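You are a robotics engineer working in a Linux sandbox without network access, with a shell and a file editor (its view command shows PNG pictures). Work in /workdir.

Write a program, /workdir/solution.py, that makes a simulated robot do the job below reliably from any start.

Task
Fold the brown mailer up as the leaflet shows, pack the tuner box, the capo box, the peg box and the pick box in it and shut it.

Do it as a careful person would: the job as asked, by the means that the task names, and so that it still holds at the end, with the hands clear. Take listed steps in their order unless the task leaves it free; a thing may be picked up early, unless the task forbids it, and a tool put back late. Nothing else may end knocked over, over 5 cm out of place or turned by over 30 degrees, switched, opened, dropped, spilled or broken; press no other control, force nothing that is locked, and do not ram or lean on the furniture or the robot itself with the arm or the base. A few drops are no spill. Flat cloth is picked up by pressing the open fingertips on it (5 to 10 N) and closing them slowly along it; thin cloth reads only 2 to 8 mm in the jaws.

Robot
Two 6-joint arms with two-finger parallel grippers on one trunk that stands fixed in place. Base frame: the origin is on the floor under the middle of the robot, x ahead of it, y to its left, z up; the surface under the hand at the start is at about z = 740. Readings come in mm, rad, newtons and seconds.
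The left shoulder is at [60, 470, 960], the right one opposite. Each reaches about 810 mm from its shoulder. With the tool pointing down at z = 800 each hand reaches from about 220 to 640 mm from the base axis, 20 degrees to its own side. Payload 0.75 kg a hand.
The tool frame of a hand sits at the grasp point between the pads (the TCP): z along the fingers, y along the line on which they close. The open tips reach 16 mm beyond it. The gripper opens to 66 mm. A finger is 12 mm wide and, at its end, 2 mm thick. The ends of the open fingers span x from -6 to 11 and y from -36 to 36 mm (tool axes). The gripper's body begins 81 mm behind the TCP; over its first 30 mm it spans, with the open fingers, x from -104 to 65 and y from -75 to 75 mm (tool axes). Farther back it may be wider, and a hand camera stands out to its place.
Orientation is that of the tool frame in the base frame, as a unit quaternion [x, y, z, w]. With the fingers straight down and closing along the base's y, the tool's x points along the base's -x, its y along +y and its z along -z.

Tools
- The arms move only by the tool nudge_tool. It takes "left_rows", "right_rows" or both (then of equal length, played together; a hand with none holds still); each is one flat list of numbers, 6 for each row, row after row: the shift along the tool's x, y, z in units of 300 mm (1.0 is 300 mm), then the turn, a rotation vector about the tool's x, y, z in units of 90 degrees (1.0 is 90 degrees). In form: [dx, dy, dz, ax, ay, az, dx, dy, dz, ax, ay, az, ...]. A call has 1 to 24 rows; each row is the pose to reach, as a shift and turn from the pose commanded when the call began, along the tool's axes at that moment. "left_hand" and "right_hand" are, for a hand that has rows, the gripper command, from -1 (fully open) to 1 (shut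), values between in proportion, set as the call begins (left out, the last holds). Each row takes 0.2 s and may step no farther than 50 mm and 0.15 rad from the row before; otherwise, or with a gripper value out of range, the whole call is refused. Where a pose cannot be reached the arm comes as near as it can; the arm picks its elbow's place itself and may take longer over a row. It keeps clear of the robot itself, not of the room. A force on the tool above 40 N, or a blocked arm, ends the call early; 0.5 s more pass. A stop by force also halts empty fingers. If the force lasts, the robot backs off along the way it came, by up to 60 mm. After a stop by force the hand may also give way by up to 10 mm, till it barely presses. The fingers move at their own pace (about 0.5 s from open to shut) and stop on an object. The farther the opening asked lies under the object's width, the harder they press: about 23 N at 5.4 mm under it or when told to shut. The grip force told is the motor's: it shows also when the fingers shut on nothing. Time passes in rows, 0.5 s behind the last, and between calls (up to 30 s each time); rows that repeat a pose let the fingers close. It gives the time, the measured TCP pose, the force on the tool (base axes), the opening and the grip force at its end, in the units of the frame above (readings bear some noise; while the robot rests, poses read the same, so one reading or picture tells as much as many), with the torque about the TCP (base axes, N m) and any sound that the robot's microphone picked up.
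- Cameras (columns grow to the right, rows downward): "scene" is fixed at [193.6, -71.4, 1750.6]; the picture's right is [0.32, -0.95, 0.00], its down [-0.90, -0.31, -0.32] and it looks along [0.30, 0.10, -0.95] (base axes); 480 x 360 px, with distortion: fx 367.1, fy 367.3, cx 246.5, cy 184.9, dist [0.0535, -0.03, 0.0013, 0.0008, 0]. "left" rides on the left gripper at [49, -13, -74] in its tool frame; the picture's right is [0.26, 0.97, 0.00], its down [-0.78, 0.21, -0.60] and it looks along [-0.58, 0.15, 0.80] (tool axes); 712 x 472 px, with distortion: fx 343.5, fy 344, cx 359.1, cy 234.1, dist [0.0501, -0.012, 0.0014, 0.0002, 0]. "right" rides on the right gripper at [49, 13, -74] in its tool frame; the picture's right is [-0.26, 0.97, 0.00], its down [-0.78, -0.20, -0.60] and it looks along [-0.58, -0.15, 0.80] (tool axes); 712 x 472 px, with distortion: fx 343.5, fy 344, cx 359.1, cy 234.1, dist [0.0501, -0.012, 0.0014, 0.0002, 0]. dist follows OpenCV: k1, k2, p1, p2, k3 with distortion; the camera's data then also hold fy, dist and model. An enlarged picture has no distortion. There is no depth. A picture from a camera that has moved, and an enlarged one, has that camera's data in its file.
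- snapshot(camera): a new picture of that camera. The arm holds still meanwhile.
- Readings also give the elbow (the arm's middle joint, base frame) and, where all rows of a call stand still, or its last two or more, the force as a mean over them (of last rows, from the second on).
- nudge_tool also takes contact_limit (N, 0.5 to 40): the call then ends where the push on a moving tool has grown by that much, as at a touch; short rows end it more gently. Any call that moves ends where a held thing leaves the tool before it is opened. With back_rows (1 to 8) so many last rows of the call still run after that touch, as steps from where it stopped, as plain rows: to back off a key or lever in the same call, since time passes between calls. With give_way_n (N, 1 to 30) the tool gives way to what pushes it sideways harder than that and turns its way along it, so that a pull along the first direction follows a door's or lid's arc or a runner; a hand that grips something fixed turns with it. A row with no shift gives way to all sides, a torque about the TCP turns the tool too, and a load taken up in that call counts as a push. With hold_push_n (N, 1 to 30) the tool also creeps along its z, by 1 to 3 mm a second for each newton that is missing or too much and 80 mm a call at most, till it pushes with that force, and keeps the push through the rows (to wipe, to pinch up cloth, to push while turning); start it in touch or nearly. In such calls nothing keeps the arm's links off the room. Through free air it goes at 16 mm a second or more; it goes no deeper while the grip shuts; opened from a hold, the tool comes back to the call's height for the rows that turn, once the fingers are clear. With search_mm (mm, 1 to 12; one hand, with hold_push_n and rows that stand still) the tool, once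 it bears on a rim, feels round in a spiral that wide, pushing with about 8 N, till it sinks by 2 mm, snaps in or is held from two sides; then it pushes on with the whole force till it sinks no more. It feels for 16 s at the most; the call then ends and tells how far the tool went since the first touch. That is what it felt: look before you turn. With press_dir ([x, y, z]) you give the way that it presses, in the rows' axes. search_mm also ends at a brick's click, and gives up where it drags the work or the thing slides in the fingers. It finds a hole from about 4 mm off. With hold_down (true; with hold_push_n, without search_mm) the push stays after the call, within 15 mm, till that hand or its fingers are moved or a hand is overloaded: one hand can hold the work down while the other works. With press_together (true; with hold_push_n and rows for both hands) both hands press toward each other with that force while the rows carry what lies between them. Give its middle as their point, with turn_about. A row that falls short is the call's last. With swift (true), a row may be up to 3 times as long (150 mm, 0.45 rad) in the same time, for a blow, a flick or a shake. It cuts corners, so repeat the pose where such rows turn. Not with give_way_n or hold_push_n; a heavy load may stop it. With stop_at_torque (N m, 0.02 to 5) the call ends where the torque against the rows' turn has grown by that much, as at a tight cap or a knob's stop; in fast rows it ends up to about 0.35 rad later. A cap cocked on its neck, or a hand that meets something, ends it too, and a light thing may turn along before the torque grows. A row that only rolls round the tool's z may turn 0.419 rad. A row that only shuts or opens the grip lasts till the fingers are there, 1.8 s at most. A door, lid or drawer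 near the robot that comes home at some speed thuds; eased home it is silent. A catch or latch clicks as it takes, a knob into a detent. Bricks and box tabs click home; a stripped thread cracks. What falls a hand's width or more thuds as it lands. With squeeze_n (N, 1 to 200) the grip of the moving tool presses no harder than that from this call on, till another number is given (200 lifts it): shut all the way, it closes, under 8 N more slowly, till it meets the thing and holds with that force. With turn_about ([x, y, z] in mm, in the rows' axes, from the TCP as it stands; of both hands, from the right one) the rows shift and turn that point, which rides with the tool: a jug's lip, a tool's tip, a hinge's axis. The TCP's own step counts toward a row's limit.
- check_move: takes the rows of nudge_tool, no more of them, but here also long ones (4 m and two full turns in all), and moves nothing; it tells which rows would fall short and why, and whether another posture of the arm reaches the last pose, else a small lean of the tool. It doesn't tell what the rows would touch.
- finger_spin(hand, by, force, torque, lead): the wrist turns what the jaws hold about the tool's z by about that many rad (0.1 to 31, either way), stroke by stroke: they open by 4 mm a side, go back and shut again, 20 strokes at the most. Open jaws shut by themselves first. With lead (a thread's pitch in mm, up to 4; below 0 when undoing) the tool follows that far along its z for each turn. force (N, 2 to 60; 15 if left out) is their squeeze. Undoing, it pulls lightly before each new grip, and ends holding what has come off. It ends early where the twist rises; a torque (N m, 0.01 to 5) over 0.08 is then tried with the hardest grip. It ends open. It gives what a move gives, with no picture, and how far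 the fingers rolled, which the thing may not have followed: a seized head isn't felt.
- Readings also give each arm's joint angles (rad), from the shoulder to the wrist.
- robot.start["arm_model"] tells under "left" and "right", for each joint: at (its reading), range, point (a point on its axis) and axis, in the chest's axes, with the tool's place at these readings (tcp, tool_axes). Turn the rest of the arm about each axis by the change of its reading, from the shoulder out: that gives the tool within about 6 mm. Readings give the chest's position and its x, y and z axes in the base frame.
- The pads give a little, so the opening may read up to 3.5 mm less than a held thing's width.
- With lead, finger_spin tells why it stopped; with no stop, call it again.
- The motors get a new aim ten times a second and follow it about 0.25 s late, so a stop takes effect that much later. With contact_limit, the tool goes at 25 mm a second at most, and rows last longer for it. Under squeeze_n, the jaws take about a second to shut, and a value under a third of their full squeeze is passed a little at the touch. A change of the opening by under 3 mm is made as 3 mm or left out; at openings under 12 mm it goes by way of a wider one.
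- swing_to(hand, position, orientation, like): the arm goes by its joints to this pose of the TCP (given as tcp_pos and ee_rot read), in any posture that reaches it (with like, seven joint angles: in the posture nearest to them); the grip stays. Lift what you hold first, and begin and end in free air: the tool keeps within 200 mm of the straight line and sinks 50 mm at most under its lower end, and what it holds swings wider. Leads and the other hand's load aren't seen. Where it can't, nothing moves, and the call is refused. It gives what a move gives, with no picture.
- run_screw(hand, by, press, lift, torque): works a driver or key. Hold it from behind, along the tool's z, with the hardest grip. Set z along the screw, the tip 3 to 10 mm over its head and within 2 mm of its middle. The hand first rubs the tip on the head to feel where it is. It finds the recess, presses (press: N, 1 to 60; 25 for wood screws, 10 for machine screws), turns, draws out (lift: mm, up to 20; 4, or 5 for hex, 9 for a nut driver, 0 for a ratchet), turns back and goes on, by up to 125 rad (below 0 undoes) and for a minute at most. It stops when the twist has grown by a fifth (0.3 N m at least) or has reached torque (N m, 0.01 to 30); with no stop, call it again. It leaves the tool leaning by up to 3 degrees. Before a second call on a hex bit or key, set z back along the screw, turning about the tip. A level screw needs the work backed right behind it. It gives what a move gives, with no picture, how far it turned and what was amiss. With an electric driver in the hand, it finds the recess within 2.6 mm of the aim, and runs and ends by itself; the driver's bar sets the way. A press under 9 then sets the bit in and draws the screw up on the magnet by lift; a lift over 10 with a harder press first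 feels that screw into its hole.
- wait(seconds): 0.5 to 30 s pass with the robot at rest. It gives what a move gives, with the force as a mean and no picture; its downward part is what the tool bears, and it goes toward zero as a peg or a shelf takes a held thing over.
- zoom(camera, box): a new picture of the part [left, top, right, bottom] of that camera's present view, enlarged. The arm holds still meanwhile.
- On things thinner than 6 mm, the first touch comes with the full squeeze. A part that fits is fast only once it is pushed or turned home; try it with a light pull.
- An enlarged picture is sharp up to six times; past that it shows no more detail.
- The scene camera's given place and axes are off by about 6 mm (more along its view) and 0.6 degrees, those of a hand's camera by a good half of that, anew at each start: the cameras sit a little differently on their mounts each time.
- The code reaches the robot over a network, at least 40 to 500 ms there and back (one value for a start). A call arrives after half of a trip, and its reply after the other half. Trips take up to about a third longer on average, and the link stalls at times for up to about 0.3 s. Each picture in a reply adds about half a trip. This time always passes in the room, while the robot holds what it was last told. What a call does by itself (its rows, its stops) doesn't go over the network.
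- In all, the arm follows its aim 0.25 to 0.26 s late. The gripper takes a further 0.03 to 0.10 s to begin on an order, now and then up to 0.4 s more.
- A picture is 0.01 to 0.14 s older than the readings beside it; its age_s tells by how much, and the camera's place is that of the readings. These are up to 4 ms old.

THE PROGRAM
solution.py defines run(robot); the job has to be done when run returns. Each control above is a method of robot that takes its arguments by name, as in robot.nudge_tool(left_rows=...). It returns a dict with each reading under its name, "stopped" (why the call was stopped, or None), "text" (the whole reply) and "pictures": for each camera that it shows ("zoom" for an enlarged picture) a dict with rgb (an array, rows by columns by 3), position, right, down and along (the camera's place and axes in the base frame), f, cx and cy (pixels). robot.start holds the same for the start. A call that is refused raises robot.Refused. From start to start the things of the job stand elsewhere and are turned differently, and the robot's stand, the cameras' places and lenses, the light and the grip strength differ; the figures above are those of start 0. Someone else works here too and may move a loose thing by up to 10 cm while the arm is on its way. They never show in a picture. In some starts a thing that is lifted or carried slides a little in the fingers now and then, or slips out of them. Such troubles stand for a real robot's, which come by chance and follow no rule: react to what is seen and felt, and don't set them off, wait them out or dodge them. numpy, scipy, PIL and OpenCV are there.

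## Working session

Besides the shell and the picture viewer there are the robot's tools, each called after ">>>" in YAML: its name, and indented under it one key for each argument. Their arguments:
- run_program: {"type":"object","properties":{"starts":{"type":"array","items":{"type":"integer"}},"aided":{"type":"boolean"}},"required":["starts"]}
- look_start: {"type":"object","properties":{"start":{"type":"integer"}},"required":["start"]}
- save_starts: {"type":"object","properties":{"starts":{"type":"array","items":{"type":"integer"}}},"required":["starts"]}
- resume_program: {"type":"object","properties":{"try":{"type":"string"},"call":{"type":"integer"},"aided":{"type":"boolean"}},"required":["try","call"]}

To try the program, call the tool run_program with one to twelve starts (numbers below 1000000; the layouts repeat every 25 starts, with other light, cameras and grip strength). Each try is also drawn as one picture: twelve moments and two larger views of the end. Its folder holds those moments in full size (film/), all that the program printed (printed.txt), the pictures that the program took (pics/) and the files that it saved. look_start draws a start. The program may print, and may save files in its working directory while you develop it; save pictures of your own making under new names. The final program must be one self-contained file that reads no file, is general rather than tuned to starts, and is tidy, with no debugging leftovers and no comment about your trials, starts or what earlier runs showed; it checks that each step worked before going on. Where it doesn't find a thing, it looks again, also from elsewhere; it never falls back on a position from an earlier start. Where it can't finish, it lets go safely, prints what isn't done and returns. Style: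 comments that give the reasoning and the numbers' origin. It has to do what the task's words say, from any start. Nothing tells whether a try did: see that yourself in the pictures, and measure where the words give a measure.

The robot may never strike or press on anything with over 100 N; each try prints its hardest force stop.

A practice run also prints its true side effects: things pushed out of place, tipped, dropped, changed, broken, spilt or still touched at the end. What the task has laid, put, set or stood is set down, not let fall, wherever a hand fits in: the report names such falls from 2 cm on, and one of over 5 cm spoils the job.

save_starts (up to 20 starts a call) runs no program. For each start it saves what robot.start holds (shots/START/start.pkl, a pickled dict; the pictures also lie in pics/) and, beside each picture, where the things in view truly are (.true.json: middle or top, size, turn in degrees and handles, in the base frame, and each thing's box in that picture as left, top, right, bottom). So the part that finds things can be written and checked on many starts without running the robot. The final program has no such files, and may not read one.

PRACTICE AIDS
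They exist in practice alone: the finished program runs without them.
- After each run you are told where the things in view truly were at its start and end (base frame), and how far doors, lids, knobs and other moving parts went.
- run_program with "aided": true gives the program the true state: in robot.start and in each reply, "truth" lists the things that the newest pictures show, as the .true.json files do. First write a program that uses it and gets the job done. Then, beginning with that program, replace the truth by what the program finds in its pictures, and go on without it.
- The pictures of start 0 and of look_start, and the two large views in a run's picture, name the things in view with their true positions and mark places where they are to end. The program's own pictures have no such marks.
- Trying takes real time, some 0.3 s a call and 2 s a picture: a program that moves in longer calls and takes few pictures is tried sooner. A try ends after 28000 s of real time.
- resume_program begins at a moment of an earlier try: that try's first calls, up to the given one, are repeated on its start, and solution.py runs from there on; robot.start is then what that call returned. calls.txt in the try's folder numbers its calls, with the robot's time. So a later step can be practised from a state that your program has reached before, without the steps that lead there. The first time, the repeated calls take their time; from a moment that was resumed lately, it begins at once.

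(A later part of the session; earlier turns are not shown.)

```bash
cd /workdir; for s in 0 1 3 14; do echo "=== $s"; cut -c1-170 runs/070_start$s/printed.txt | awk '/mark place_blank/{f=1} /mark make_back/{f=0} f' | grep -v -E "^==|break|^##|under|carried|lifted|over | up r" | sed -e 's/ F \[[^]]*\]//' | cut -c1-130; done; grep -h -E "stood|pressed|shut|low|click" runs/056_start12/printed.txt runs/050_start12/printed.txt | cut -c1-170 | head -20
```

```text
=== 0
111 down l tip [-84.5  61.    2.6] lag [ 0.4 -1.  -0.4] w 65.5 sq 0.0  @352,45,-8
112 at edge l tip [-75.6  63.5   2.7] lag [-1.6 -3.5 -0.4] w 59.8 sq 0.6  @358,44,-9
113 pressed l tip [-74.6  63.5   1.9] lag [-0.8 -3.5 -0.3] w 60.1 sq 1.2  @358,44,-9
115 pinched l tip [-74.7  63.4   1.9] lag [-0.7 -3.4 -0.3] w 59.8 sq 7.1  @358,44,-9
117 up l tip [-60.1  62.1  25.8] lag [-1.9 -2.1  2.2] w 56.9 sq 6.9 front=56 @361,43,-9
120 level l tip [-76.4  60.9   1.8] lag [-0.8 -0.9 -0.2] w 65.0 sq 0.0 front=26 @363,43,-8
122 pinched l tip [-72.9  61.9   2. ] lag [-4.3 -1.9 -0.4] w 47.9 sq 6.9 front=26 @360,44,-8
124 up l tip [-57.3  61.4  22. ] lag [-1.2 -1.4  1.2] w 44.5 sq 6.6 front=83 @362,42,-8
127 level l tip [-69.4  60.2   1.9] lag [-1.7 -0.2 -0.1] w 53.2 sq 1.5 front=42 @363,42,-8
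129 pinched l tip [-63.4  63.9   3.1] lag [-7.6 -3.9 -1.3] w 3.1 sq 12.9 front=81 @346,47,-7
130 shut l tip [-58.2  60.    3.1] lag [11.9 -0.  -0.2] w 1.9 sq 22.6 front=86 @350,43,-8
131 fork l tip [-55.2  60.    3.8] lag [0.4 0.  0.8] w 1.9 sq 23.0 front=131 @351,42,-8
132 forked l tip [-59.8  62.    3.7] lag [ 0.9 -2.   2.4] w 1.9 sq 22.9 front=82 @349,45,-8
133 TRACK x=348.6 y=42.4 yaw=-8.1 front=80 agree 279 0.96 | TRUE front=82 @349,45,-8
135 tilted l tip [-5.8 62.7  2.5] lag [ 0.8 -2.7  0.5] w 63.0 sq 0.1 front=98 @349,45,-7
136 closed l tip [-7.9 62.5  2.4] lag [ 2.9 -2.5  0.6] w 48.8 sq 0.0 front=109 @350,45,-8
137 closed l tip [-9.  61.8  2.7] lag [ 4.  -1.8  0.3] w 36.4 sq 0.0 front=119 @352,44,-8
138 closed l tip [-9.2 60.9  3. ] lag [ 4.2 -0.9  0. ] w 27.1 sq 0.0 front=133 @355,42,-8
short 3.5868550161531516
139 more l tip [-10.   60.5   3.7] lag [ 5.  -0.5 -0.7] w 26.6 sq 0.0 front=134 @355,42,-8
short 2.1426661011522015
  !! call 140 STOP stopped in row 3 (left hand): the held thing left the tool; the commanded pose is now the measured one
  !! call 141 STOP stopped (left hand): the held thing left the tool; the commanded pose is now the measured one
  !! call 141 stopped (left hand): the held thing left the tool; the commanded pose is now the measured one
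143 more l tip [-9.5 58.6  3.3] lag [ 4.5  1.4 -0.3] w 21.4 sq 0.1 front=137 fEL=-4 fER=-4 @360,40,-8
short -5.87596987575759
144 held l tip [-9.5 58.6  3.3] lag [ 4.5  1.4 -0.3] w 21.4 sq 0.1 front=137 fEL=-4 fER=-4 @360,40,-8
  !! call 145 STOP stopped in row 2 (left hand): the force on the tool passed its limit at 40 N (the readings are from after the s
149 released l tip [-3.5 59.4  8.1] lag [-1.5  0.6  0.9] w 66.0 sq 0.0 front=78 @375,38,-10
150 TRACK x=374.4 y=34.7 yaw=-10.1 front=76 agree 272 0.98 | TRUE front=78 @375,38,-10
152 gripped l tip [-56.4  61.2   6.7] lag [ 0.7 -1.2 -0.3] w 1.9 sq 23.7 front=87 @374,38,-10
165 gripped r tip [107.4 -71.3  78.6] lag [-2.7 -0.7 -4.2] w 2.2 sq 22.4 back=52 front=78 lid=4 @372,42,-10
172 alone r tip [ 47.5 -71.8  95.9] lag [-1.1 -0.2 -6.9] w 2.2 sq 23.4 back=88 front=78 lid=10 wingR=-2 @371,41,-11
173 drag r tip [ 27.3 -68.6  94.3] lag [ 3.9 -3.4 -8.2] w 2.7 sq 23.3 back=95 front=78 lid=12 wingR=-3 @369,40,-10
174 drag r tip [  1.8 -65.   78.3] lag [15.2 -7.   2.3] w 3.3 sq 23.1 back=127 front=78 lid=-6 wingR=-3 @377,36,-3
175 drag r tip [-12.4 -64.4  68.6] lag [16.2 -7.6  4. ] w 3.4 sq 23.0 back=136 bER=-2 front=78 lid=-6 wingR=-4 @373,31,2
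176 drag r tip [-20.1 -64.7  60.1] lag [12.3 -7.3  2.6] w 3.8 sq 22.5 back=141 bER=-8 front=78 wingR=-6 @373,31,2
177 drag r tip [-26.1 -64.8  51.4] lag [ 8.7 -7.2 -0.7] w 4.0 sq 23.1 back=144 bER=-17 front=78 lid=7 wingR=-7 @373,31,2
178 drag r tip [-26.1 -64.8  51.4] lag [ 8.7 -7.2 -0.7] w 4.0 sq 23.1 back=144 bER=-17 front=78 lid=7 wingR=-7 @373,31,2
180 back r tip [ 57.4 -67.7  95. ] lag [ 2.8 -4.3 -5.7] w 2.2 sq 22.7 back=90 bER=-12 front=78 lid=-2 @376,29,2
182 off r tip [  63.8 -139.3  119.6] lag [ 0.1 -0.1  2.5] w 30.1 sq 0.1 back=86 bER=-12 front=78 lid=-1 @376,29,2
184 TRACK x=375.4 y=25.5 yaw=1.8 front=76 back=85 agree 312 0.81 | TRUE bEL=-12 @376,29,2
=== 1
 96 down l tip [-86.1  60.2   3.2] lag [ 1.9 -0.2 -1.1] w 65.0 sq 0.5  @355,37,-10
 97 at edge l tip [-74.5  63.7   3.6] lag [-2.7 -3.7 -1.3] w 59.2 sq 0.6  @362,37,-12
 98 pressed l tip [-72.5  64.1   2.1] lag [-2.1 -4.1 -0.4] w 59.6 sq 1.1  @363,37,-12
100 pinched l tip [-72.3  64.    2.1] lag [-2.3 -4.  -0.4] w 59.2 sq 7.7  @363,37,-12
102 up l tip [-57.1  62.3  26.1] lag [-2.6 -2.3  1.7] w 56.5 sq 9.1 front=55 @366,35,-12
105 level l tip [-74.   61.1   2.2] lag [-0.9 -1.1 -0.6] w 63.8 sq 0.1 front=25 @367,35,-11
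107 pinched l tip [-69.9  63.3   2.1] lag [-5.  -3.3 -0.5] w 48.7 sq 8.6 front=24 @365,36,-11
109 up l tip [-54.   62.1  23. ] lag [-2.6 -2.1  0.5] w 46.0 sq 7.2 front=80 @368,34,-11
112 level l tip [-67.7  61.4   2.2] lag [-2.  -1.4 -0.5] w 55.0 sq 1.8 front=38 @369,33,-11
114 pinched l tip [-60.8  64.2   3.3] lag [-8.9 -4.2 -1.5] w 3.1 sq 12.4 front=80 @352,40,-10
115 shut l tip [-54.6  60.4   3.4] lag [10.4 -0.4 -0.5] w 2.2 sq 21.4 front=86 @356,34,-10
116 fork l tip [-50.1  60.1   4.6] lag [-0.9  0.3  0.2] w 2.2 sq 21.0 front=130 @358,33,-11
117 forked l tip [-55.9  61.4   4.6] lag [ 0.6 -1.   1.7] w 2.0 sq 21.2 front=81 @355,35,-10
118 TRACK x=349.9 y=36.2 yaw=-10.2 front=78 agree 282 0.94 | TRUE front=81 @355,35,-10
120 tilted l tip [-5.3 61.7  2.9] lag [ 0.3 -1.7  0.1] w 63.0 sq 0.2 front=98 @355,35,-10
121 closed l tip [-7.6 61.9  3. ] lag [ 2.6 -1.9 -0. ] w 49.0 sq 0.0 front=106 @359,34,-11
122 closed l tip [-7.9 61.2  3. ] lag [ 2.9 -1.2 -0. ] w 36.2 sq 0.2 front=117 @361,33,-11
123 closed l tip [-9.1 61.4  3.4] lag [ 4.1 -1.4 -0.4] w 27.4 sq 0.1 front=132 @361,33,-11
short 4.4560772237046535
124 more l tip [-8.9 61.   3.9] lag [ 3.9 -1.  -0.9] w 25.3 sq 1.8 front=136 fEL=-4 fER=-4 @361,33,-11
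short -0.19405087883390593
125 held l tip [-8.9 61.   3.9] lag [ 3.9 -1.  -0.9] w 25.3 sq 1.8 front=137 fEL=-4 fER=-4 @362,32,-11
127 released l tip [-3.8 59.4  7.2] lag [-1.2  0.6  1.8] w 66.0 sq 0.0 front=81 @369,30,-11
128 TRACK x=364.1 y=31.1 yaw=-11.1 front=82 agree 299 0.94 | TRUE front=81 @369,30,-11
130 gripped l tip [-57.2  60.5   4.6] lag [ 1.5 -0.5  1.9] w 2.0 sq 20.5 front=88 @367,30,-11
143 gripped r tip [109.1 -72.7  76.3] lag [-4.4  0.7 -1.9] w 2.2 sq 20.8 back=57 front=81 @376,30,-13
150 alone r tip [ 42.1 -72.3  87.7] lag [4.2 0.3 1.3] w 2.8 sq 20.9 back=102 front=80 lid=-2 wingR=-2 @374,29,-13
151 drag r tip [ 22.2 -69.2  83.4] lag [ 9.  -2.8  2.7] w 3.1 sq 21.1 back=112 front=80 lid=-1 wingR=-2 @372,29,-11
152 drag r tip [  1.5 -66.9  74.8] lag [15.4 -5.1  5.8] w 3.6 sq 20.4 back=124 front=80 lid=-4 wingR=-5 @366,27,-6
153 drag r tip [-11.4 -67.5  65.1] lag [15.1 -4.5  7.6] w 3.6 sq 20.8 back=135 front=80 lid=-6 wingR=-6 @363,22,0
154 drag r tip [-18.  -67.9  57.9] lag [10.2 -4.1  4.7] w 3.7 sq 21.1 back=139 bER=-6 front=80 wingR=-6 @362,22,0
155 drag r tip [-23.8 -68.2  50.3] lag [ 6.3 -3.8  0.4] w 3.8 sq 21.2 back=144 bER=-14 front=80 lid=6 wingR=-7 @362,22,1
156 drag r tip [-23.8 -68.2  50.3] lag [ 6.3 -3.8  0.4] w 3.8 sq 21.2 back=144 bER=-15 front=80 lid=6 wingR=-7 @362,22,1
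158 back r tip [ 58.7 -71.8  89.2] lag [ 1.4 -0.2  0.2] w 2.3 sq 20.9 back=87 bER=-10 front=80 wingR=-1 @367,19,1
160 off r tip [  63.7 -140.1  118.7] lag [0.2 0.7 3.4] w 30.4 sq 0.1 back=86 bER=-10 front=80 wingR=-1 @367,19,1
162 TRACK x=361.7 y=20.0 yaw=1.3 front=81 back=86 agree 317 0.69 | TRUE bEL=-10 wingR=-1 @367,19,1
=== 3
 96 down l tip [-86.7  62.    2.7] lag [ 2.5 -2.  -0.5] w 65.3 sq 0.7  @349,36,-10
 97 at edge l tip [-72.1  62.6   3.1] lag [-5.  -2.6 -0.7] w 59.8 sq 0.1  @358,34,-11
 98 pressed l tip [-72.1  62.8   1.9] lag [ 0.1 -2.8 -0.2] w 60.3 sq 0.8  @358,34,-11
100 pinched l tip [-72.1  62.8   2. ] lag [ 0.1 -2.8 -0.3] w 59.0 sq 5.9  @357,34,-11
102 up l tip [-56.8  61.7  25.5] lag [-2.7 -1.7  2.2] w 56.2 sq 6.0 front=54 @360,32,-12
  !! call 103 STOP stopped in row 8 (left hand): the held thing left the tool; the commanded pose is now the measured one
108 level l tip [-72.7  62.2   1.6] lag [-2.  -2.2 -0.1] w 64.0 sq 0.1 front=21 @362,33,-11
110 pinched l tip [-70.6  62.6   2. ] lag [-4.  -2.6 -0.5] w 49.7 sq 7.0 front=21 @358,34,-11
112 up l tip [-55.8  61.7  22.3] lag [-1.  -1.7  1.7] w 45.5 sq 7.4 front=82 @360,33,-11
115 level l tip [-67.9  61.    2.2] lag [-1.4 -1.  -0.4] w 53.3 sq 0.2 front=41 @361,32,-11
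117 pinched l tip [-59.6  63.6   3.2] lag [-9.8 -3.6 -1.4] w 2.3 sq 16.5 front=83 @346,38,-10
118 shut l tip [-53.6  59.5   3. ] lag [ 9.5  0.5 -0.1] w 1.8 sq 30.7 front=87 @350,33,-10
119 fork l tip [-49.2  59.3   3.7] lag [-1.1  0.2  0.7] w 1.8 sq 31.2 front=130 @353,31,-11
120 forked l tip [-54.4  62.3   4. ] lag [ 0.2 -2.9  2. ] w 1.8 sq 30.7 front=82 @350,36,-10
121 TRACK x=351.0 y=39.0 yaw=-9.8 front=79 agree 280 0.95 | TRUE front=82 @350,36,-10
123 tilted l tip [-4.4 62.7  2.9] lag [-0.6 -2.7  0.1] w 64.0 sq 0.0 front=97 @351,36,-10
124 closed l tip [-7.9 62.7  2.9] lag [ 2.9 -2.7  0.1] w 49.9 sq 0.1 front=104 @355,35,-11
125 closed l tip [-8.5 62.   2.9] lag [ 3.5 -2.   0.1] w 36.9 sq 0.1 front=113 @359,33,-11
126 closed l tip [-9.5 61.4  3. ] lag [ 4.5 -1.4  0. ] w 27.0 sq 0.2 front=122 @361,32,-11
short 3.7939881429298623
127 more l tip [-8.5 60.8  3.9] lag [ 3.5 -0.8 -0.9] w 27.0 sq 0.1 front=123 @363,31,-11
short 1.0599496747048534
128 held l tip [-8.5 60.8  3.9] lag [ 3.5 -0.8 -0.9] w 27.0 sq 0.1 front=122 @364,31,-11
130 released l tip [-5.  59.5  5.8] lag [0.  0.5 3.2] w 65.8 sq 0.0 front=69 @370,30,-12
131 TRACK x=359.6 y=35.3 yaw=-11.3 front=87 agree 313 0.35 | TRUE front=69 @370,30,-12
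133 gripped l tip [-53.9  62.4   3.7] lag [-1.8 -2.4  2.8] w 1.8 sq 31.1 front=88 @360,32,-11
146 gripped r tip [108.7 -73.8  76.3] lag [-4.   1.8 -1.8] w 2.1 sq 31.3 back=58 front=69 @370,31,-14
153 alone r tip [ 41.3 -72.9  87.4] lag [5.  0.9 1.7] w 2.3 sq 30.8 back=104 front=69 lid=-4 wingR=-2 @366,29,-13
154 drag r tip [ 22.4 -70.   83.8] lag [ 8.8 -2.   2.3] w 2.6 sq 31.2 back=111 front=69 lid=-2 wingR=-2 @360,29,-8
155 drag r tip [  3.5 -67.3  76.7] lag [13.4 -4.7  3.9] w 2.6 sq 30.9 back=122 front=69 lid=-4 wingR=-3 @352,26,-2
156 drag r tip [-10.9 -66.6  65.8] lag [14.7 -5.4  6.9] w 2.9 sq 31.3 back=135 front=69 lid=-6 wingR=-3 @350,21,4
157 drag r tip [-17.1 -67.4  58.6] lag [ 9.3 -4.6  4. ] w 3.1 sq 30.9 back=139 bER=-6 front=69 wingR=-3 @350,21,4
158 drag r tip [-22.7 -67.4  50.9] lag [ 5.2 -4.6 -0.2] w 3.1 sq 31.1 back=144 bER=-14 front=69 lid=4 wingR=-4 @350,21,4
159 drag r tip [-22.7 -67.4  50.9] lag [ 5.2 -4.6 -0.2] w 3.1 sq 31.1 back=144 bER=-15 front=69 lid=4 wingR=-4 @350,21,4
161 back r tip [ 58.  -72.4  88.8] lag [2.1 0.4 0.6] w 2.1 sq 31.0 back=87 bER=-9 front=69 @359,16,1
163 off r tip [  64.2 -138.6  120.8] lag [-0.3 -0.8  1.3] w 30.2 sq 0.0 back=86 bER=-9 front=69 @359,16,1
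165 TRACK x=359.8 y=19.7 yaw=1.4 front=97 back=86 agree 379 0.51 | TRUE bEL=-9 @359,16,1
=== 14
 96 down l tip [-85.8  60.4   1.4] lag [ 1.6 -0.4  0.7] w 65.7 sq 0.0  @360,39,-12
 97 at edge l tip [-79.3  60.6   1.5] lag [ 2.1 -0.6  0.9] w 59.8 sq 0.6  @363,38,-12
 98 pressed l tip [-75.   64.    0.2] lag [-4.1 -4.   1.4] w 59.2 sq 0.1  @367,38,-13
100 pinched l tip [-77.2  63.7   0.3] lag [-1.9 -3.7  1.3] w 54.6 sq 7.4  @367,38,-13
102 up l tip [-62.3  62.7  23.6] lag [-3.2 -2.7  2.3] w 54.9 sq 8.4 front=53 @368,37,-13
105 level l tip [-78.5  63.7   0.2] lag [-2.8 -3.7  1.3] w 62.0 sq 0.1 front=23 @368,39,-12
107 pinched l tip [-76.5  64.6   0.6] lag [-4.8 -4.6  0.9] w 49.3 sq 7.3 front=23 @365,40,-12
109 up l tip [-61.3  63.9  21.1] lag [-2.7 -3.9  2.7] w 45.0 sq 6.7 front=82 @367,39,-12
112 level l tip [-74.2  63.    0.6] lag [-2.2 -3.   1.2] w 53.9 sq 2.0 front=41 @368,38,-12
114 pinched l tip [-70.5  64.7   1.7] lag [-5.9 -4.7  0.1] w 2.5 sq 14.6 front=84 @347,44,-12
115 shut l tip [-62.9  60.7   1.5] lag [11.5 -0.7  1.4] w 1.9 sq 28.3 front=87 @352,38,-12
116 fork l tip [-59.9  60.5   2.6] lag [-0.7  0.1  0.9] w 1.9 sq 28.0 front=130 @353,37,-13
117 forked l tip [-64.2  62.    3. ] lag [ 0.9 -1.4  1.5] w 1.9 sq 28.2 front=82 @351,40,-12
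118 TRACK x=344.5 y=40.0 yaw=-12.3 front=83 agree 298 0.80 | TRUE front=82 @351,40,-12
120 tilted l tip [-6.4 62.5  1.7] lag [ 1.4 -2.5  1.3] w 63.5 sq 0.1 front=97 @352,40,-12
121 closed l tip [-7.9 62.4  1.4] lag [ 2.9 -2.4  1.6] w 49.3 sq 0.1 front=108 @354,39,-12
122 closed l tip [-8.  62.1  1.9] lag [ 3.  -2.1  1.1] w 37.5 sq 0.1 front=117 @356,37,-13
123 closed l tip [-8.6 61.6  2.1] lag [ 3.6 -1.6  0.9] w 28.5 sq 0.0 front=127 @360,36,-13
short 2.7550436815024
124 more l tip [-8.2 61.4  2. ] lag [ 3.2 -1.4  1. ] w 24.8 sq 0.0 front=135 fEL=-1 fER=-1 @360,36,-13
short -4.0583110802094495
125 held l tip [-8.2 61.4  2. ] lag [ 3.2 -1.4  1. ] w 24.8 sq 0.0 front=135 fEL=-1 fER=-1 @360,35,-13
127 released l tip [-3.  59.5  7.5] lag [-2.   0.5  1.5] w 65.7 sq 0.1 front=80 fEL=-1 fER=-1 @366,35,-13
128 TRACK x=359.2 y=35.1 yaw=-13.5 front=80 agree 301 0.80 | TRUE front=80 fEL=-1 fER=-1 @366,35,-13
130 gripped l tip [-55.3  60.9   4.6] lag [-0.4 -0.9  1.9] w 1.9 sq 27.6 front=87 fEL=-1 fER=-1 @366,34,-14
143 gripped r tip [108.6 -70.8  76.6] lag [-3.9 -1.2 -2.2] w 2.2 sq 27.7 back=53 front=79 fEL=-1 fER=-1 lid=4 @369,38,-15
150 alone r tip [ 43.2 -70.4  93. ] lag [ 3.1 -1.6 -4. ] w 2.2 sq 27.7 back=94 front=79 fER=-1 lid=5 wingR=-2 @368,37,-16
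151 drag r tip [ 23.8 -67.2  90.8] lag [ 7.5 -4.8 -4.7] w 2.5 sq 27.9 back=101 front=79 fER=-1 lid=7 wingR=-3 @361,36,-11
152 drag r tip [ -0.2 -65.6  77.1] lag [17.1 -6.4  3.5] w 2.8 sq 28.1 back=127 front=79 fER=-1 lid=-7 wingR=-4 @362,31,-2
153 drag r tip [-12.4 -65.4  67.5] lag [16.2 -6.6  5.2] w 3.1 sq 28.1 back=137 bER=-2 front=79 fER=-1 lid=-7 wingR=-2 @359,26,4
154 drag r tip [-18.8 -66.3  60.3] lag [11.  -5.7  2.3] w 3.1 sq 28.0 back=140 bER=-8 front=79 fER=-1 lid=-1 wingR=-3 @359,25,4
155 drag r tip [-24.9 -66.5  51.9] lag [ 7.5 -5.5 -1.2] w 3.4 sq 28.2 back=144 bER=-16 front=79 fER=-1 lid=5 wingR=-5 @359,25,5
156 drag r tip [-24.9 -66.5  51.9] lag [ 7.5 -5.5 -1.2] w 3.4 sq 28.2 back=144 bER=-16 front=79 fER=-1 lid=5 wingR=-5 @359,25,5
158 back r tip [ 57.2 -67.7  93.5] lag [ 2.9 -4.3 -4.1] w 2.2 sq 28.0 back=89 bER=-10 front=79 fER=-1 @365,24,2
160 off r tip [  65.1 -139.9  118.6] lag [-1.2  0.5  3.5] w 30.1 sq 0.1 back=86 bER=-10 front=79 fER=-1 @365,24,2
162 TRACK x=358.7 y=24.2 yaw=1.9 front=77 back=85 agree 319 0.84 | TRUE bER=-10 fER=-1 @365,24,2
232 low l tip [-1.6 75.9  9.7] lag [-1.4 -0.6 -0.7] F [-0.  1.  1.] w 34.3 sq 1.5 back=86 front=86 inL=57 outL=89 topL=97 @365,32,-1
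233 low l tip [-2.3 77.3  9.7] lag [-0.7  3.5 -0.7] F [ 2. -5.  4.] w 26.2 sq 3.9 back=86 front=86 inL=65 outL=89 topL=96 @365,30,0
234 low l tip [-2.7 81.5 10.1] lag [-0.3  3.3 -1.1] F [ 1. -2.  0.] w 20.0 sq 9.8 back=86 front=86 inL=86 outL=89 topL=81 @365,31,0
236 shut l tip [-2.6 86.8 10.1] lag [-0.4  2.3 -0.1] F [-0.  0. -0.] w 8.5 sq 16.1 back=86 front=86 inL=106 outL=90 topL=74 @366,31,1 z747 tilt3
  !! call 237 heard: click, click
237 pressed l tip [-5.9 89.3  4.4] lag [ 2.9 -0.2  4.6] F [ 2. -0. 20.] w 9.0 sq 17.5 back=87 front=87 inL=99 outL=90 topL=82 @365,33,2
291 low r tip [ -2.8 -75.7  10.8] lag [-0.2  0.4 -1.8] F [-1. -2.  1.] w 36.0 sq 0.1 back=88 front=88 @371,26,3
292 low r tip [ -3.9 -81.6   6. ] lag [0.9 0.8 3. ] F [ 7.  8. -3.] w 25.1 sq 0.1 back=88 front=88 @371,26,3
293 low r tip [ -3.9 -86.3   5.4] lag [0.9 1.5 3.6] F [-0.  2. -2.] w 16.9 sq 0.0 back=88 front=88 @371,26,3
295 shut r tip [ -4.8 -90.6   7.6] lag [1.8 1.5 2.4] F [ 2.  2. -3.] w 2.0 sq 21.1 back=88 front=88 @367,20,5 z748 tilt3
296 pressed r tip [ -6.7 -93.2   3.3] lag [3.7 4.1 5.7] F [ 4.  1. 25.] w 2.2 sq 20.7 back=88 front=91 @363,20,6
300 shut r tip [ -2.9 -90.7   7.1] lag [-0.1  1.7  2.9] F [ 2.  3. -0.] w 2.0 sq 20.8 back=88 front=90 outR=2 @366,21,7 z747 tilt3
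301 pressed r tip [ -4.6 -93.7   4.9] lag [1.6 4.7 4.1] F [-2. -5. 24.] w 2.2 sq 20.9 back=88 front=91 outR=1 @363,21,8
305 shut r tip [ -3.1 -90.7   6.3] lag [0.1 1.7 3.7] F [4. 6. 0.] w 2.0 sq 21.1 back=88 front=91 outR=2 @367,21,6 z747 tilt3
306 pressed r tip [ -5.2 -93.7   4.3] lag [2.2 4.7 4.7] F [-2. -6. 26.] w 2.2 sq 20.8 back=88 front=91 outR=1 @364,21,6
310 shut r tip [ -2.9 -89.5   8. ] lag [-0.1  0.5  2. ] F [4. 4. 0.] w 2.1 sq 21.2 back=88 front=91 outR=3 @367,21,6 z746 tilt3
311 pressed r tip [ -3.3 -93.2   5.9] lag [0.3 4.2 3.1] F [-1. -5. 26.] w 2.2 sq 21.0 back=88 front=91 outR=1 @366,21,6
315 shut r tip [ -3.2 -89.7   7.2] lag [0.2 0.7 2.8] F [2. 2. 1.] w 2.0 sq 21.6 back=88 front=91 outR=3 @368,20,5 z747 tilt3
316 pressed r tip [ -4.3 -93.    6. ] lag [1.3 4.  3. ] F [-1. -5. 27.] w 2.2 sq 21.5 back=88 front=91 outR=1 @366,20,5
194 stood l tip [ 47.5 108.4 106.5] lag [ 5.3 -0.4  3. ] F [ 8. -3. -2.] w 0.0 sq 8.2 back=92 bEL=87 front=72 fEL=91 @361,16,2
```

```bash
cd /workdir; for s in 1 3 14; do echo "=== $s"; cut -c1-190 runs/070_start$s/printed.txt | awk '/mark make_ears/{f=1} /Traceback/{f=0} f' | grep -v -E "^==|^##|behind|raised|let go" | sed -e 's/bER=[0-9]* //; s/fER=[0-9]* //; s/wingL=1 //' | cut -c1-170 | head -34; done
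```

```text
=== 1
214 down l tip [ -4.7 186.4   3.8] lag [ 1.7 -1.8 -1.5] F [-3.  3. 10.] w 64.1 sq 1.9 back=65 bEL=91 front=69 fEL=94 @404,2,0
215 at edge l tip [ -2.9 187.8   3.2] lag [ -0.1 -10.3  -0.8] F [-9. 12. 16.] w 60.0 sq 5.4 back=65 bEL=91 front=69 fEL=94 @404,2,0
216 pressed l tip [ -3.5 188.3   2.6] lag [ 0.5 -1.8 -0.9] F [-0.  3. 22.] w 58.2 sq 2.0 back=65 bEL=91 front=69 fEL=94 @404,2,0
217 pinched l tip [ -3.7 188.8   2.6] lag [ 0.7 -2.3 -0.9] F [-3.  5. 22.] w 57.1 sq 7.6 back=65 bEL=91 front=69 fEL=94 @404,2,0
218 up l tip [ -3.7 177.7  13.1] lag [0.7 5.3 3.8] F [ 3.  3. 14.] w 40.2 sq 0.0 back=65 bEL=91 front=69 fEL=94 @404,2,0
=== 3
217 down l tip [ -4.7 185.5   3.6] lag [ 1.7 -0.9 -1.4] F [-5.  3.  8.] w 64.0 sq 0.5 back=66 bEL=90 front=58 fEL=94 @396,-1,-1
218 at edge l tip [ -3.1 185.5   3.1] lag [ 0.1 -8.  -0.6] F [-7. 10. 14.] w 58.5 sq 4.6 back=66 bEL=90 front=58 fEL=94 @396,-1,-1
219 pressed l tip [ -3.7 185.5   2.3] lag [ 0.7 -0.6 -0.6] F [-2.  3. 24.] w 57.2 sq 0.3 back=66 bEL=90 front=58 fEL=94 @396,-1,-1
220 pinched l tip [ -3.4 186.4   2.5] lag [ 0.4 -1.5 -0.8] F [-4.  6. 25.] w 55.1 sq 6.3 back=66 bEL=90 front=58 fEL=94 @396,-1,-1
221 up l tip [ -2.6 181.9  15.8] lag [-0.4 -1.4  0.6] F [ 0.  7. 24.] w 52.0 sq 6.7 back=66 bEL=90 front=58 fEL=94 inL=27 @396,-1,-1
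222 level l tip [ -2.1 188.2   2.7] lag [-0.9 -1.8 -1. ] F [ 0.  0. 16.] w 60.3 sq 1.2 back=66 bEL=90 front=58 fEL=94 inL=6 topL=-1 @396,-1,-1
223 pinched l tip [ -2.5 186.    2.5] lag [-0.5  0.4 -0.8] F [ 2. -0. 16.] w 51.5 sq 6.0 back=66 bEL=90 front=58 fEL=94 inL=4 topL=-3 @396,-1,-1
224 up l tip [ -2.2 181.6  16. ] lag [-0.8 -2.7 -0.5] F [-4. 13. 25.] w 51.2 sq 9.1 back=66 bEL=90 front=58 fEL=94 inL=31 @396,-1,-1
225 level l tip [ -2.3 188.    2.4] lag [-0.7 -1.6 -0.7] F [-1.  0. 18.] w 60.3 sq 0.3 back=66 bEL=90 front=58 fEL=94 inL=10 topL=-1 @396,-1,-1
229 stood l tip [ 48.3 108.8 106.3] lag [ 4.5 -0.8  3.3] F [-1.  3. -2.] w 0.0 sq 0.1 back=92 bEL=90 front=58 fEL=94 lid=6 wingL=10 @396,-1,-1
232 stood l tip [-53.8  76.1  40.7] lag [-2.6 -0.1  0.9] F [-6.  0.  0.] w 0.0 sq 0.1 back=85 bEL=90 front=92 fEL=94 inL=10 @402,-5,-3
235 planted l tip [ -3.1 219.7   0.9] lag [ 0.1 -1.4  0.6] F [-3.  3.  8.] w 25.2 sq 0.1 back=85 front=70 fEL=94 inL=10 @403,-5,-3
236 dragged r tip [-13.8  -8.8   3.1] lag [ 2.8 -0.2 -0.1] F [-1. -1. 10.] w 0.0 sq 23.3 back=84 front=70 fEL=94 inL=10 @399,13,-4
237 under l tip [ -3.6 195.2  23.5] lag [0.6 1.3 1.2] F [-2.  2. -1.] w 26.0 sq 0.7 back=84 bEL=90 front=70 fEL=94 inL=15 outL=7 topL=4 @399,12,-4
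238 gripped l tip [ -4.3 183.3  34.8] lag [1.3 3.6 0.2] F [-2.  0.  1.] w 2.1 sq 31.0 back=84 bEL=90 front=70 fEL=94 inL=26 outL=5 topL=10 @399,12,-4
250 roll l tip [ -1.9 145.8  88.5] lag [-1.7  4.1 -3.6] F [ 0.  1. -0.] w 57.7 sq 0.0 back=84 front=70 fEL=94 inL=14 outL=57 topL=3 @398,13,-3
251 roll l tip [ -2.8 127.2 100.2] lag [-0.2  7.  -1.4] F [ 6. -2. -2.] w 57.7 sq 0.0 back=84 front=70 fEL=94 inL=16 outL=64 topL=4 @398,13,-3
252 roll l tip [ -4.6  97.4 106.8] lag [ 1.6  5.  -0.6] F [ 1.  1. -2.] w 57.7 sq 0.0 back=84 front=70 fEL=94 inL=18 outL=79 topL=5 @398,13,-3
253 roll l tip [ -5.5  72.8 103.7] lag [2.5 2.9 0.6] F [-0.  1. -1.] w 57.7 sq 0.0 back=84 bEL=90 front=70 fEL=94 inL=19 outL=90 topL=8 @398,13,-3
254 roll l tip [-6.  59.2 95.7] lag [3. 2. 1.] F [-4.  4.  2.] w 57.7 sq 0.0 back=83 bEL=105 front=70 fEL=94 inL=29 outL=92 topL=15 @398,13,-3
255 roll l tip [-5.7 50.7 85.4] lag [2.7 2.3 1.4] F [-5.  5.  2.] w 58.0 sq 0.1 back=83 bEL=105 front=70 fEL=96 inL=34 outL=92 topL=27 @398,13,-3
256 roll l tip [-6.  45.1 71.1] lag [3.  2.2 2.5] F [ 1. -1.  2.] w 58.0 sq 0.6 back=83 bEL=101 front=70 fEL=98 inL=37 outL=91 topL=44 @398,13,-3
257 pinch l tip [-5.7 45.8 59.4] lag [2.7 1.8 2.5] F [-4.  2.  2.] w 51.2 sq 0.3 back=83 bEL=90 front=70 fEL=98 inL=42 outL=90 topL=57 @398,13,-3
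258 pinch l tip [-4.  50.9 48.6] lag [ 1.  -0.7  0.8] F [-3.  1.  2.] w 46.5 sq 1.1 back=83 bEL=91 front=69 fEL=95 inL=70 outL=90 topL=46 @398,13,-3
259 pinch l tip [-1.9 56.  42.1] lag [-1.1  0.3 -4.2] F [-3.  3.  6.] w 36.9 sq 1.2 back=83 bEL=90 front=69 fEL=90 inL=92 outL=89 topL=39 @398,13,-3
263 pinch l tip [ 0.4 62.4 35.7] lag [ -3.4   2.5 -10.2] F [-5.  3. 10.] w 31.2 sq 14.2 back=83 bEL=90 front=71 fEL=89 inL=107 outL=89 topL=33 @398,13,-3
=== 14
216 down l tip [ -2.5 185.4   2.4] lag [-0.5 -0.8 -0.2] F [-1.  0.  3.] w 63.5 sq 0.0 back=65 bEL=90 front=68 fEL=94 @402,4,0
217 at edge l tip [ -1.8 182.1   2.4] lag [-1.2 -4.5  0. ] F [-2.  6.  4.] w 58.6 sq 2.5 back=65 bEL=90 front=68 fEL=94 @402,3,0
218 pressed l tip [ -2.8 182.2   1.2] lag [-0.2 -0.8  0.5] F [ 1.  2. 15.] w 57.4 sq 0.0 back=65 bEL=90 front=68 fEL=94 @402,3,0
219 pinched l tip [ -2.9 183.1   1.1] lag [-0.1 -1.7  0.6] F [-0.  4. 14.] w 55.5 sq 7.4 back=65 bEL=90 front=68 fEL=94 @402,3,0
220 up l tip [ -2.8 178.9  14.9] lag [-0.2 -1.7  1.6] F [-3. 12. 20.] w 54.6 sq 8.4 back=65 bEL=90 front=68 fEL=94 inL=28 topL=2 @402,3,0
221 level l tip [ -3.2 185.5   1.2] lag [ 0.2 -2.6  0.5] F [ 4. -3. 16.] w 60.5 sq 0.4 back=65 bEL=90 front=68 fEL=94 inL=8 @402,3,0
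222 pinched l tip [ -4.  183.7   1.1] lag [ 1.  -0.8  0.5] F [ 2.  0. 14.] w 53.3 sq 6.2 back=65 bEL=90 front=68 fEL=94 inL=8 @402,3,0
223 up l tip [ -3.8 179.7  14.6] lag [ 0.8 -3.5  1.3] F [-5. 13. 21.] w 52.4 sq 7.6 back=65 bEL=90 front=68 fEL=94 inL=35 @402,3,0
224 level l tip [ -3.7 186.9   1. ] lag [ 0.7 -4.   0.7] F [-1.  2. 16.] w 59.8 sq 0.1 back=65 bEL=90 front=68 fEL=94 inL=12 @402,3,0
228 stood l tip [ 48.4 107.6 106.2] lag [4.4 0.4 3.3] F [ 4. -1. -3.] w 0.0 sq 0.0 back=92 bEL=90 front=68 fEL=94 lid=6 wingL=9 @402,3,0
231 stood l tip [-54.5  76.3  41.6] lag [-1.9 -0.3 -0. ] F [-4.  2. -1.] w 0.0 sq 0.0 back=86 bEL=90 front=92 fEL=94 @407,1,-4
234 planted l tip [ -4.4 218.8   0.5] lag [ 1.4 -0.5  1. ] F [1. 1. 4.] w 25.4 sq 0.0 back=86 front=80 fEL=94 inL=12 @407,0,-4
235 dragged r tip [-13.2  -5.6   3.5] lag [ 2.2 -3.4 -0.5] F [ 4.  6. 12.] w 0.0 sq 21.5 back=85 front=80 fEL=94 inL=12 @404,21,-5
236 under l tip [ -2.8 194.8  25.1] lag [-0.2  1.7 -0.4] F [ 1. -0. -3.] w 26.4 sq 0.3 back=85 bEL=90 front=80 fEL=94 inL=19 outL=7 topL=4 @404,21,-5
237 gripped l tip [ -3.9 184.6  35.5] lag [ 0.9  2.3 -0.5] F [-1. -0.  0.] w 2.2 sq 27.9 back=85 bEL=90 front=80 fEL=94 inL=25 outL=8 topL=8 @404,21,-5
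249 roll l tip [ -4.7 143.1  87.2] lag [ 1.1  6.8 -2.4] F [-0.  1. -2.] w 58.0 sq 0.1 back=85 front=80 fEL=94 inL=17 outL=60 topL=3 @402,21,-3
250 roll l tip [ -5.6 127.2 100.1] lag [ 2.6  7.  -1.4] F [-1.  1. -2.] w 58.0 sq 0.1 back=85 front=80 fEL=94 inL=18 outL=65 topL=4 @402,21,-3
251 roll l tip [ -6.4  97.5 107. ] lag [ 3.4  4.9 -0.8] F [-3.  3. -2.] w 57.7 sq 0.0 back=85 front=80 fEL=94 inL=19 outL=80 topL=4 @402,21,-3
252 roll l tip [ -5.6  72.4 102.7] lag [2.6 3.3 1.6] F [-3.  3. -1.] w 57.7 sq 0.1 back=85 bEL=90 front=80 fEL=94 inL=23 outL=90 topL=8 @402,20,-3
253 roll l tip [-5.7 60.  94.6] lag [2.7 1.2 2.1] F [-4.  4. -0.] w 58.0 sq 0.0 back=84 bEL=97 front=80 fEL=94 inL=33 outL=91 topL=14 @402,20,-3
254 roll l tip [-5.9 52.1 85.5] lag [2.9 0.9 1.3] F [-3.  3.  0.] w 57.7 sq 0.1 back=84 bEL=97 front=80 fEL=94 inL=37 outL=91 topL=25 @402,20,-3
255 roll l tip [-6.2 46.6 71.8] lag [3.2 0.7 1.8] F [-1.  1.  2.] w 58.0 sq 0.2 back=84 bEL=97 front=80 fEL=94 inL=42 outL=91 topL=38 @402,20,-3
256 pinch l tip [-5.9 47.1 60.6] lag [2.9 0.5 1.3] F [-3.  2.  1.] w 51.5 sq 1.3 back=84 bEL=96 front=80 fEL=94 inL=44 outL=91 topL=50 @402,20,-3
257 pinch l tip [-2.9 52.3 47.8] lag [-0.1 -2.1  1.7] F [-2.  3.  1.] w 45.6 sq 0.0 back=84 bEL=91 front=80 fEL=94 inL=48 outL=90 topL=65 @402,20,-3
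258 pinch l tip [-1.2 59.3 36.9] lag [-1.8 -3.   1. ] F [-0. -0.  2.] w 37.8 sq 0.7 back=84 bEL=90 front=80 fEL=94 inL=61 outL=90 topL=72 @403,20,-3
262 pinch l tip [-0.9 69.6 24.7] lag [-2.1 -4.7  0.8] F [-2.  1.  0.] w 28.2 sq 1.1 back=84 bEL=90 front=81 fEL=89 inL=82 outL=88 topL=71 @403,23,-3
263 low l tip [-1.3 75.  12.2] lag [-1.7  0.3 -3.2] F [-4.  5.  1.] w 36.3 sq 1.0 back=82 bEL=90 front=81 fEL=89 inL=80 outL=88 topL=70 @403,18,-2
264 low l tip [-2.8 78.5  9.3] lag [-0.2  2.3 -0.3] F [ 5. -6. -1.] w 23.6 sq 1.0 back=82 bEL=89 front=81 fEL=89 inL=94 outL=89 topL=70 @403,16,-1
265 low l tip [-3.8 83.1  8.9] lag [0.8 1.7 0.1] F [ 0. -2. -1.] w 15.5 sq 2.3 back=82 bEL=89 front=81 fEL=89 inL=104 outL=89 topL=69 @404,16,-1
267 shut l tip [-2.9 87.2  8.8] lag [-0.1  1.8  1.2] F [ 1. -1. -0.] w 8.4 sq 24.1 back=82 bEL=90 front=82 fEL=90 inL=109 outL=90 topL=71 @405,17,0 z746 tilt2
268 pressed l tip [-5.1 88.8  7.6] lag [2.1 0.2 1.4] F [ 0.  1. 23.] w 8.4 sq 25.1 back=83 bEL=90 front=83 fEL=90 inL=106 outL=90 topL=74 @403,19,0
270 opened l tip [-3.4 90.1  8.7] lag [ 0.4 -1.   1.3] F [ 1. -0. -2.] w 18.6 sq 1.3 back=83 bEL=89 front=82 fEL=89 inL=104 outL=89 topL=65 @405,24,0
272 shut l tip [-2.8 89.9  8.2] lag [-0.2 -0.9  1.8] F [-1. -0.  1.] w 8.4 sq 26.1 back=83 bEL=90 front=82 fEL=90 inL=111 outL=90 topL=69 @405,20,0 z747 tilt3
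273 pressed l tip [-4.  90.7  6.6] lag [ 1.  -1.7  2.4] F [ 4. -3. 23.] w 8.7 sq 27.2 back=83 bEL=90 front=82 fEL=90 inL=108 outL=90 topL=72 @404,21,0
```

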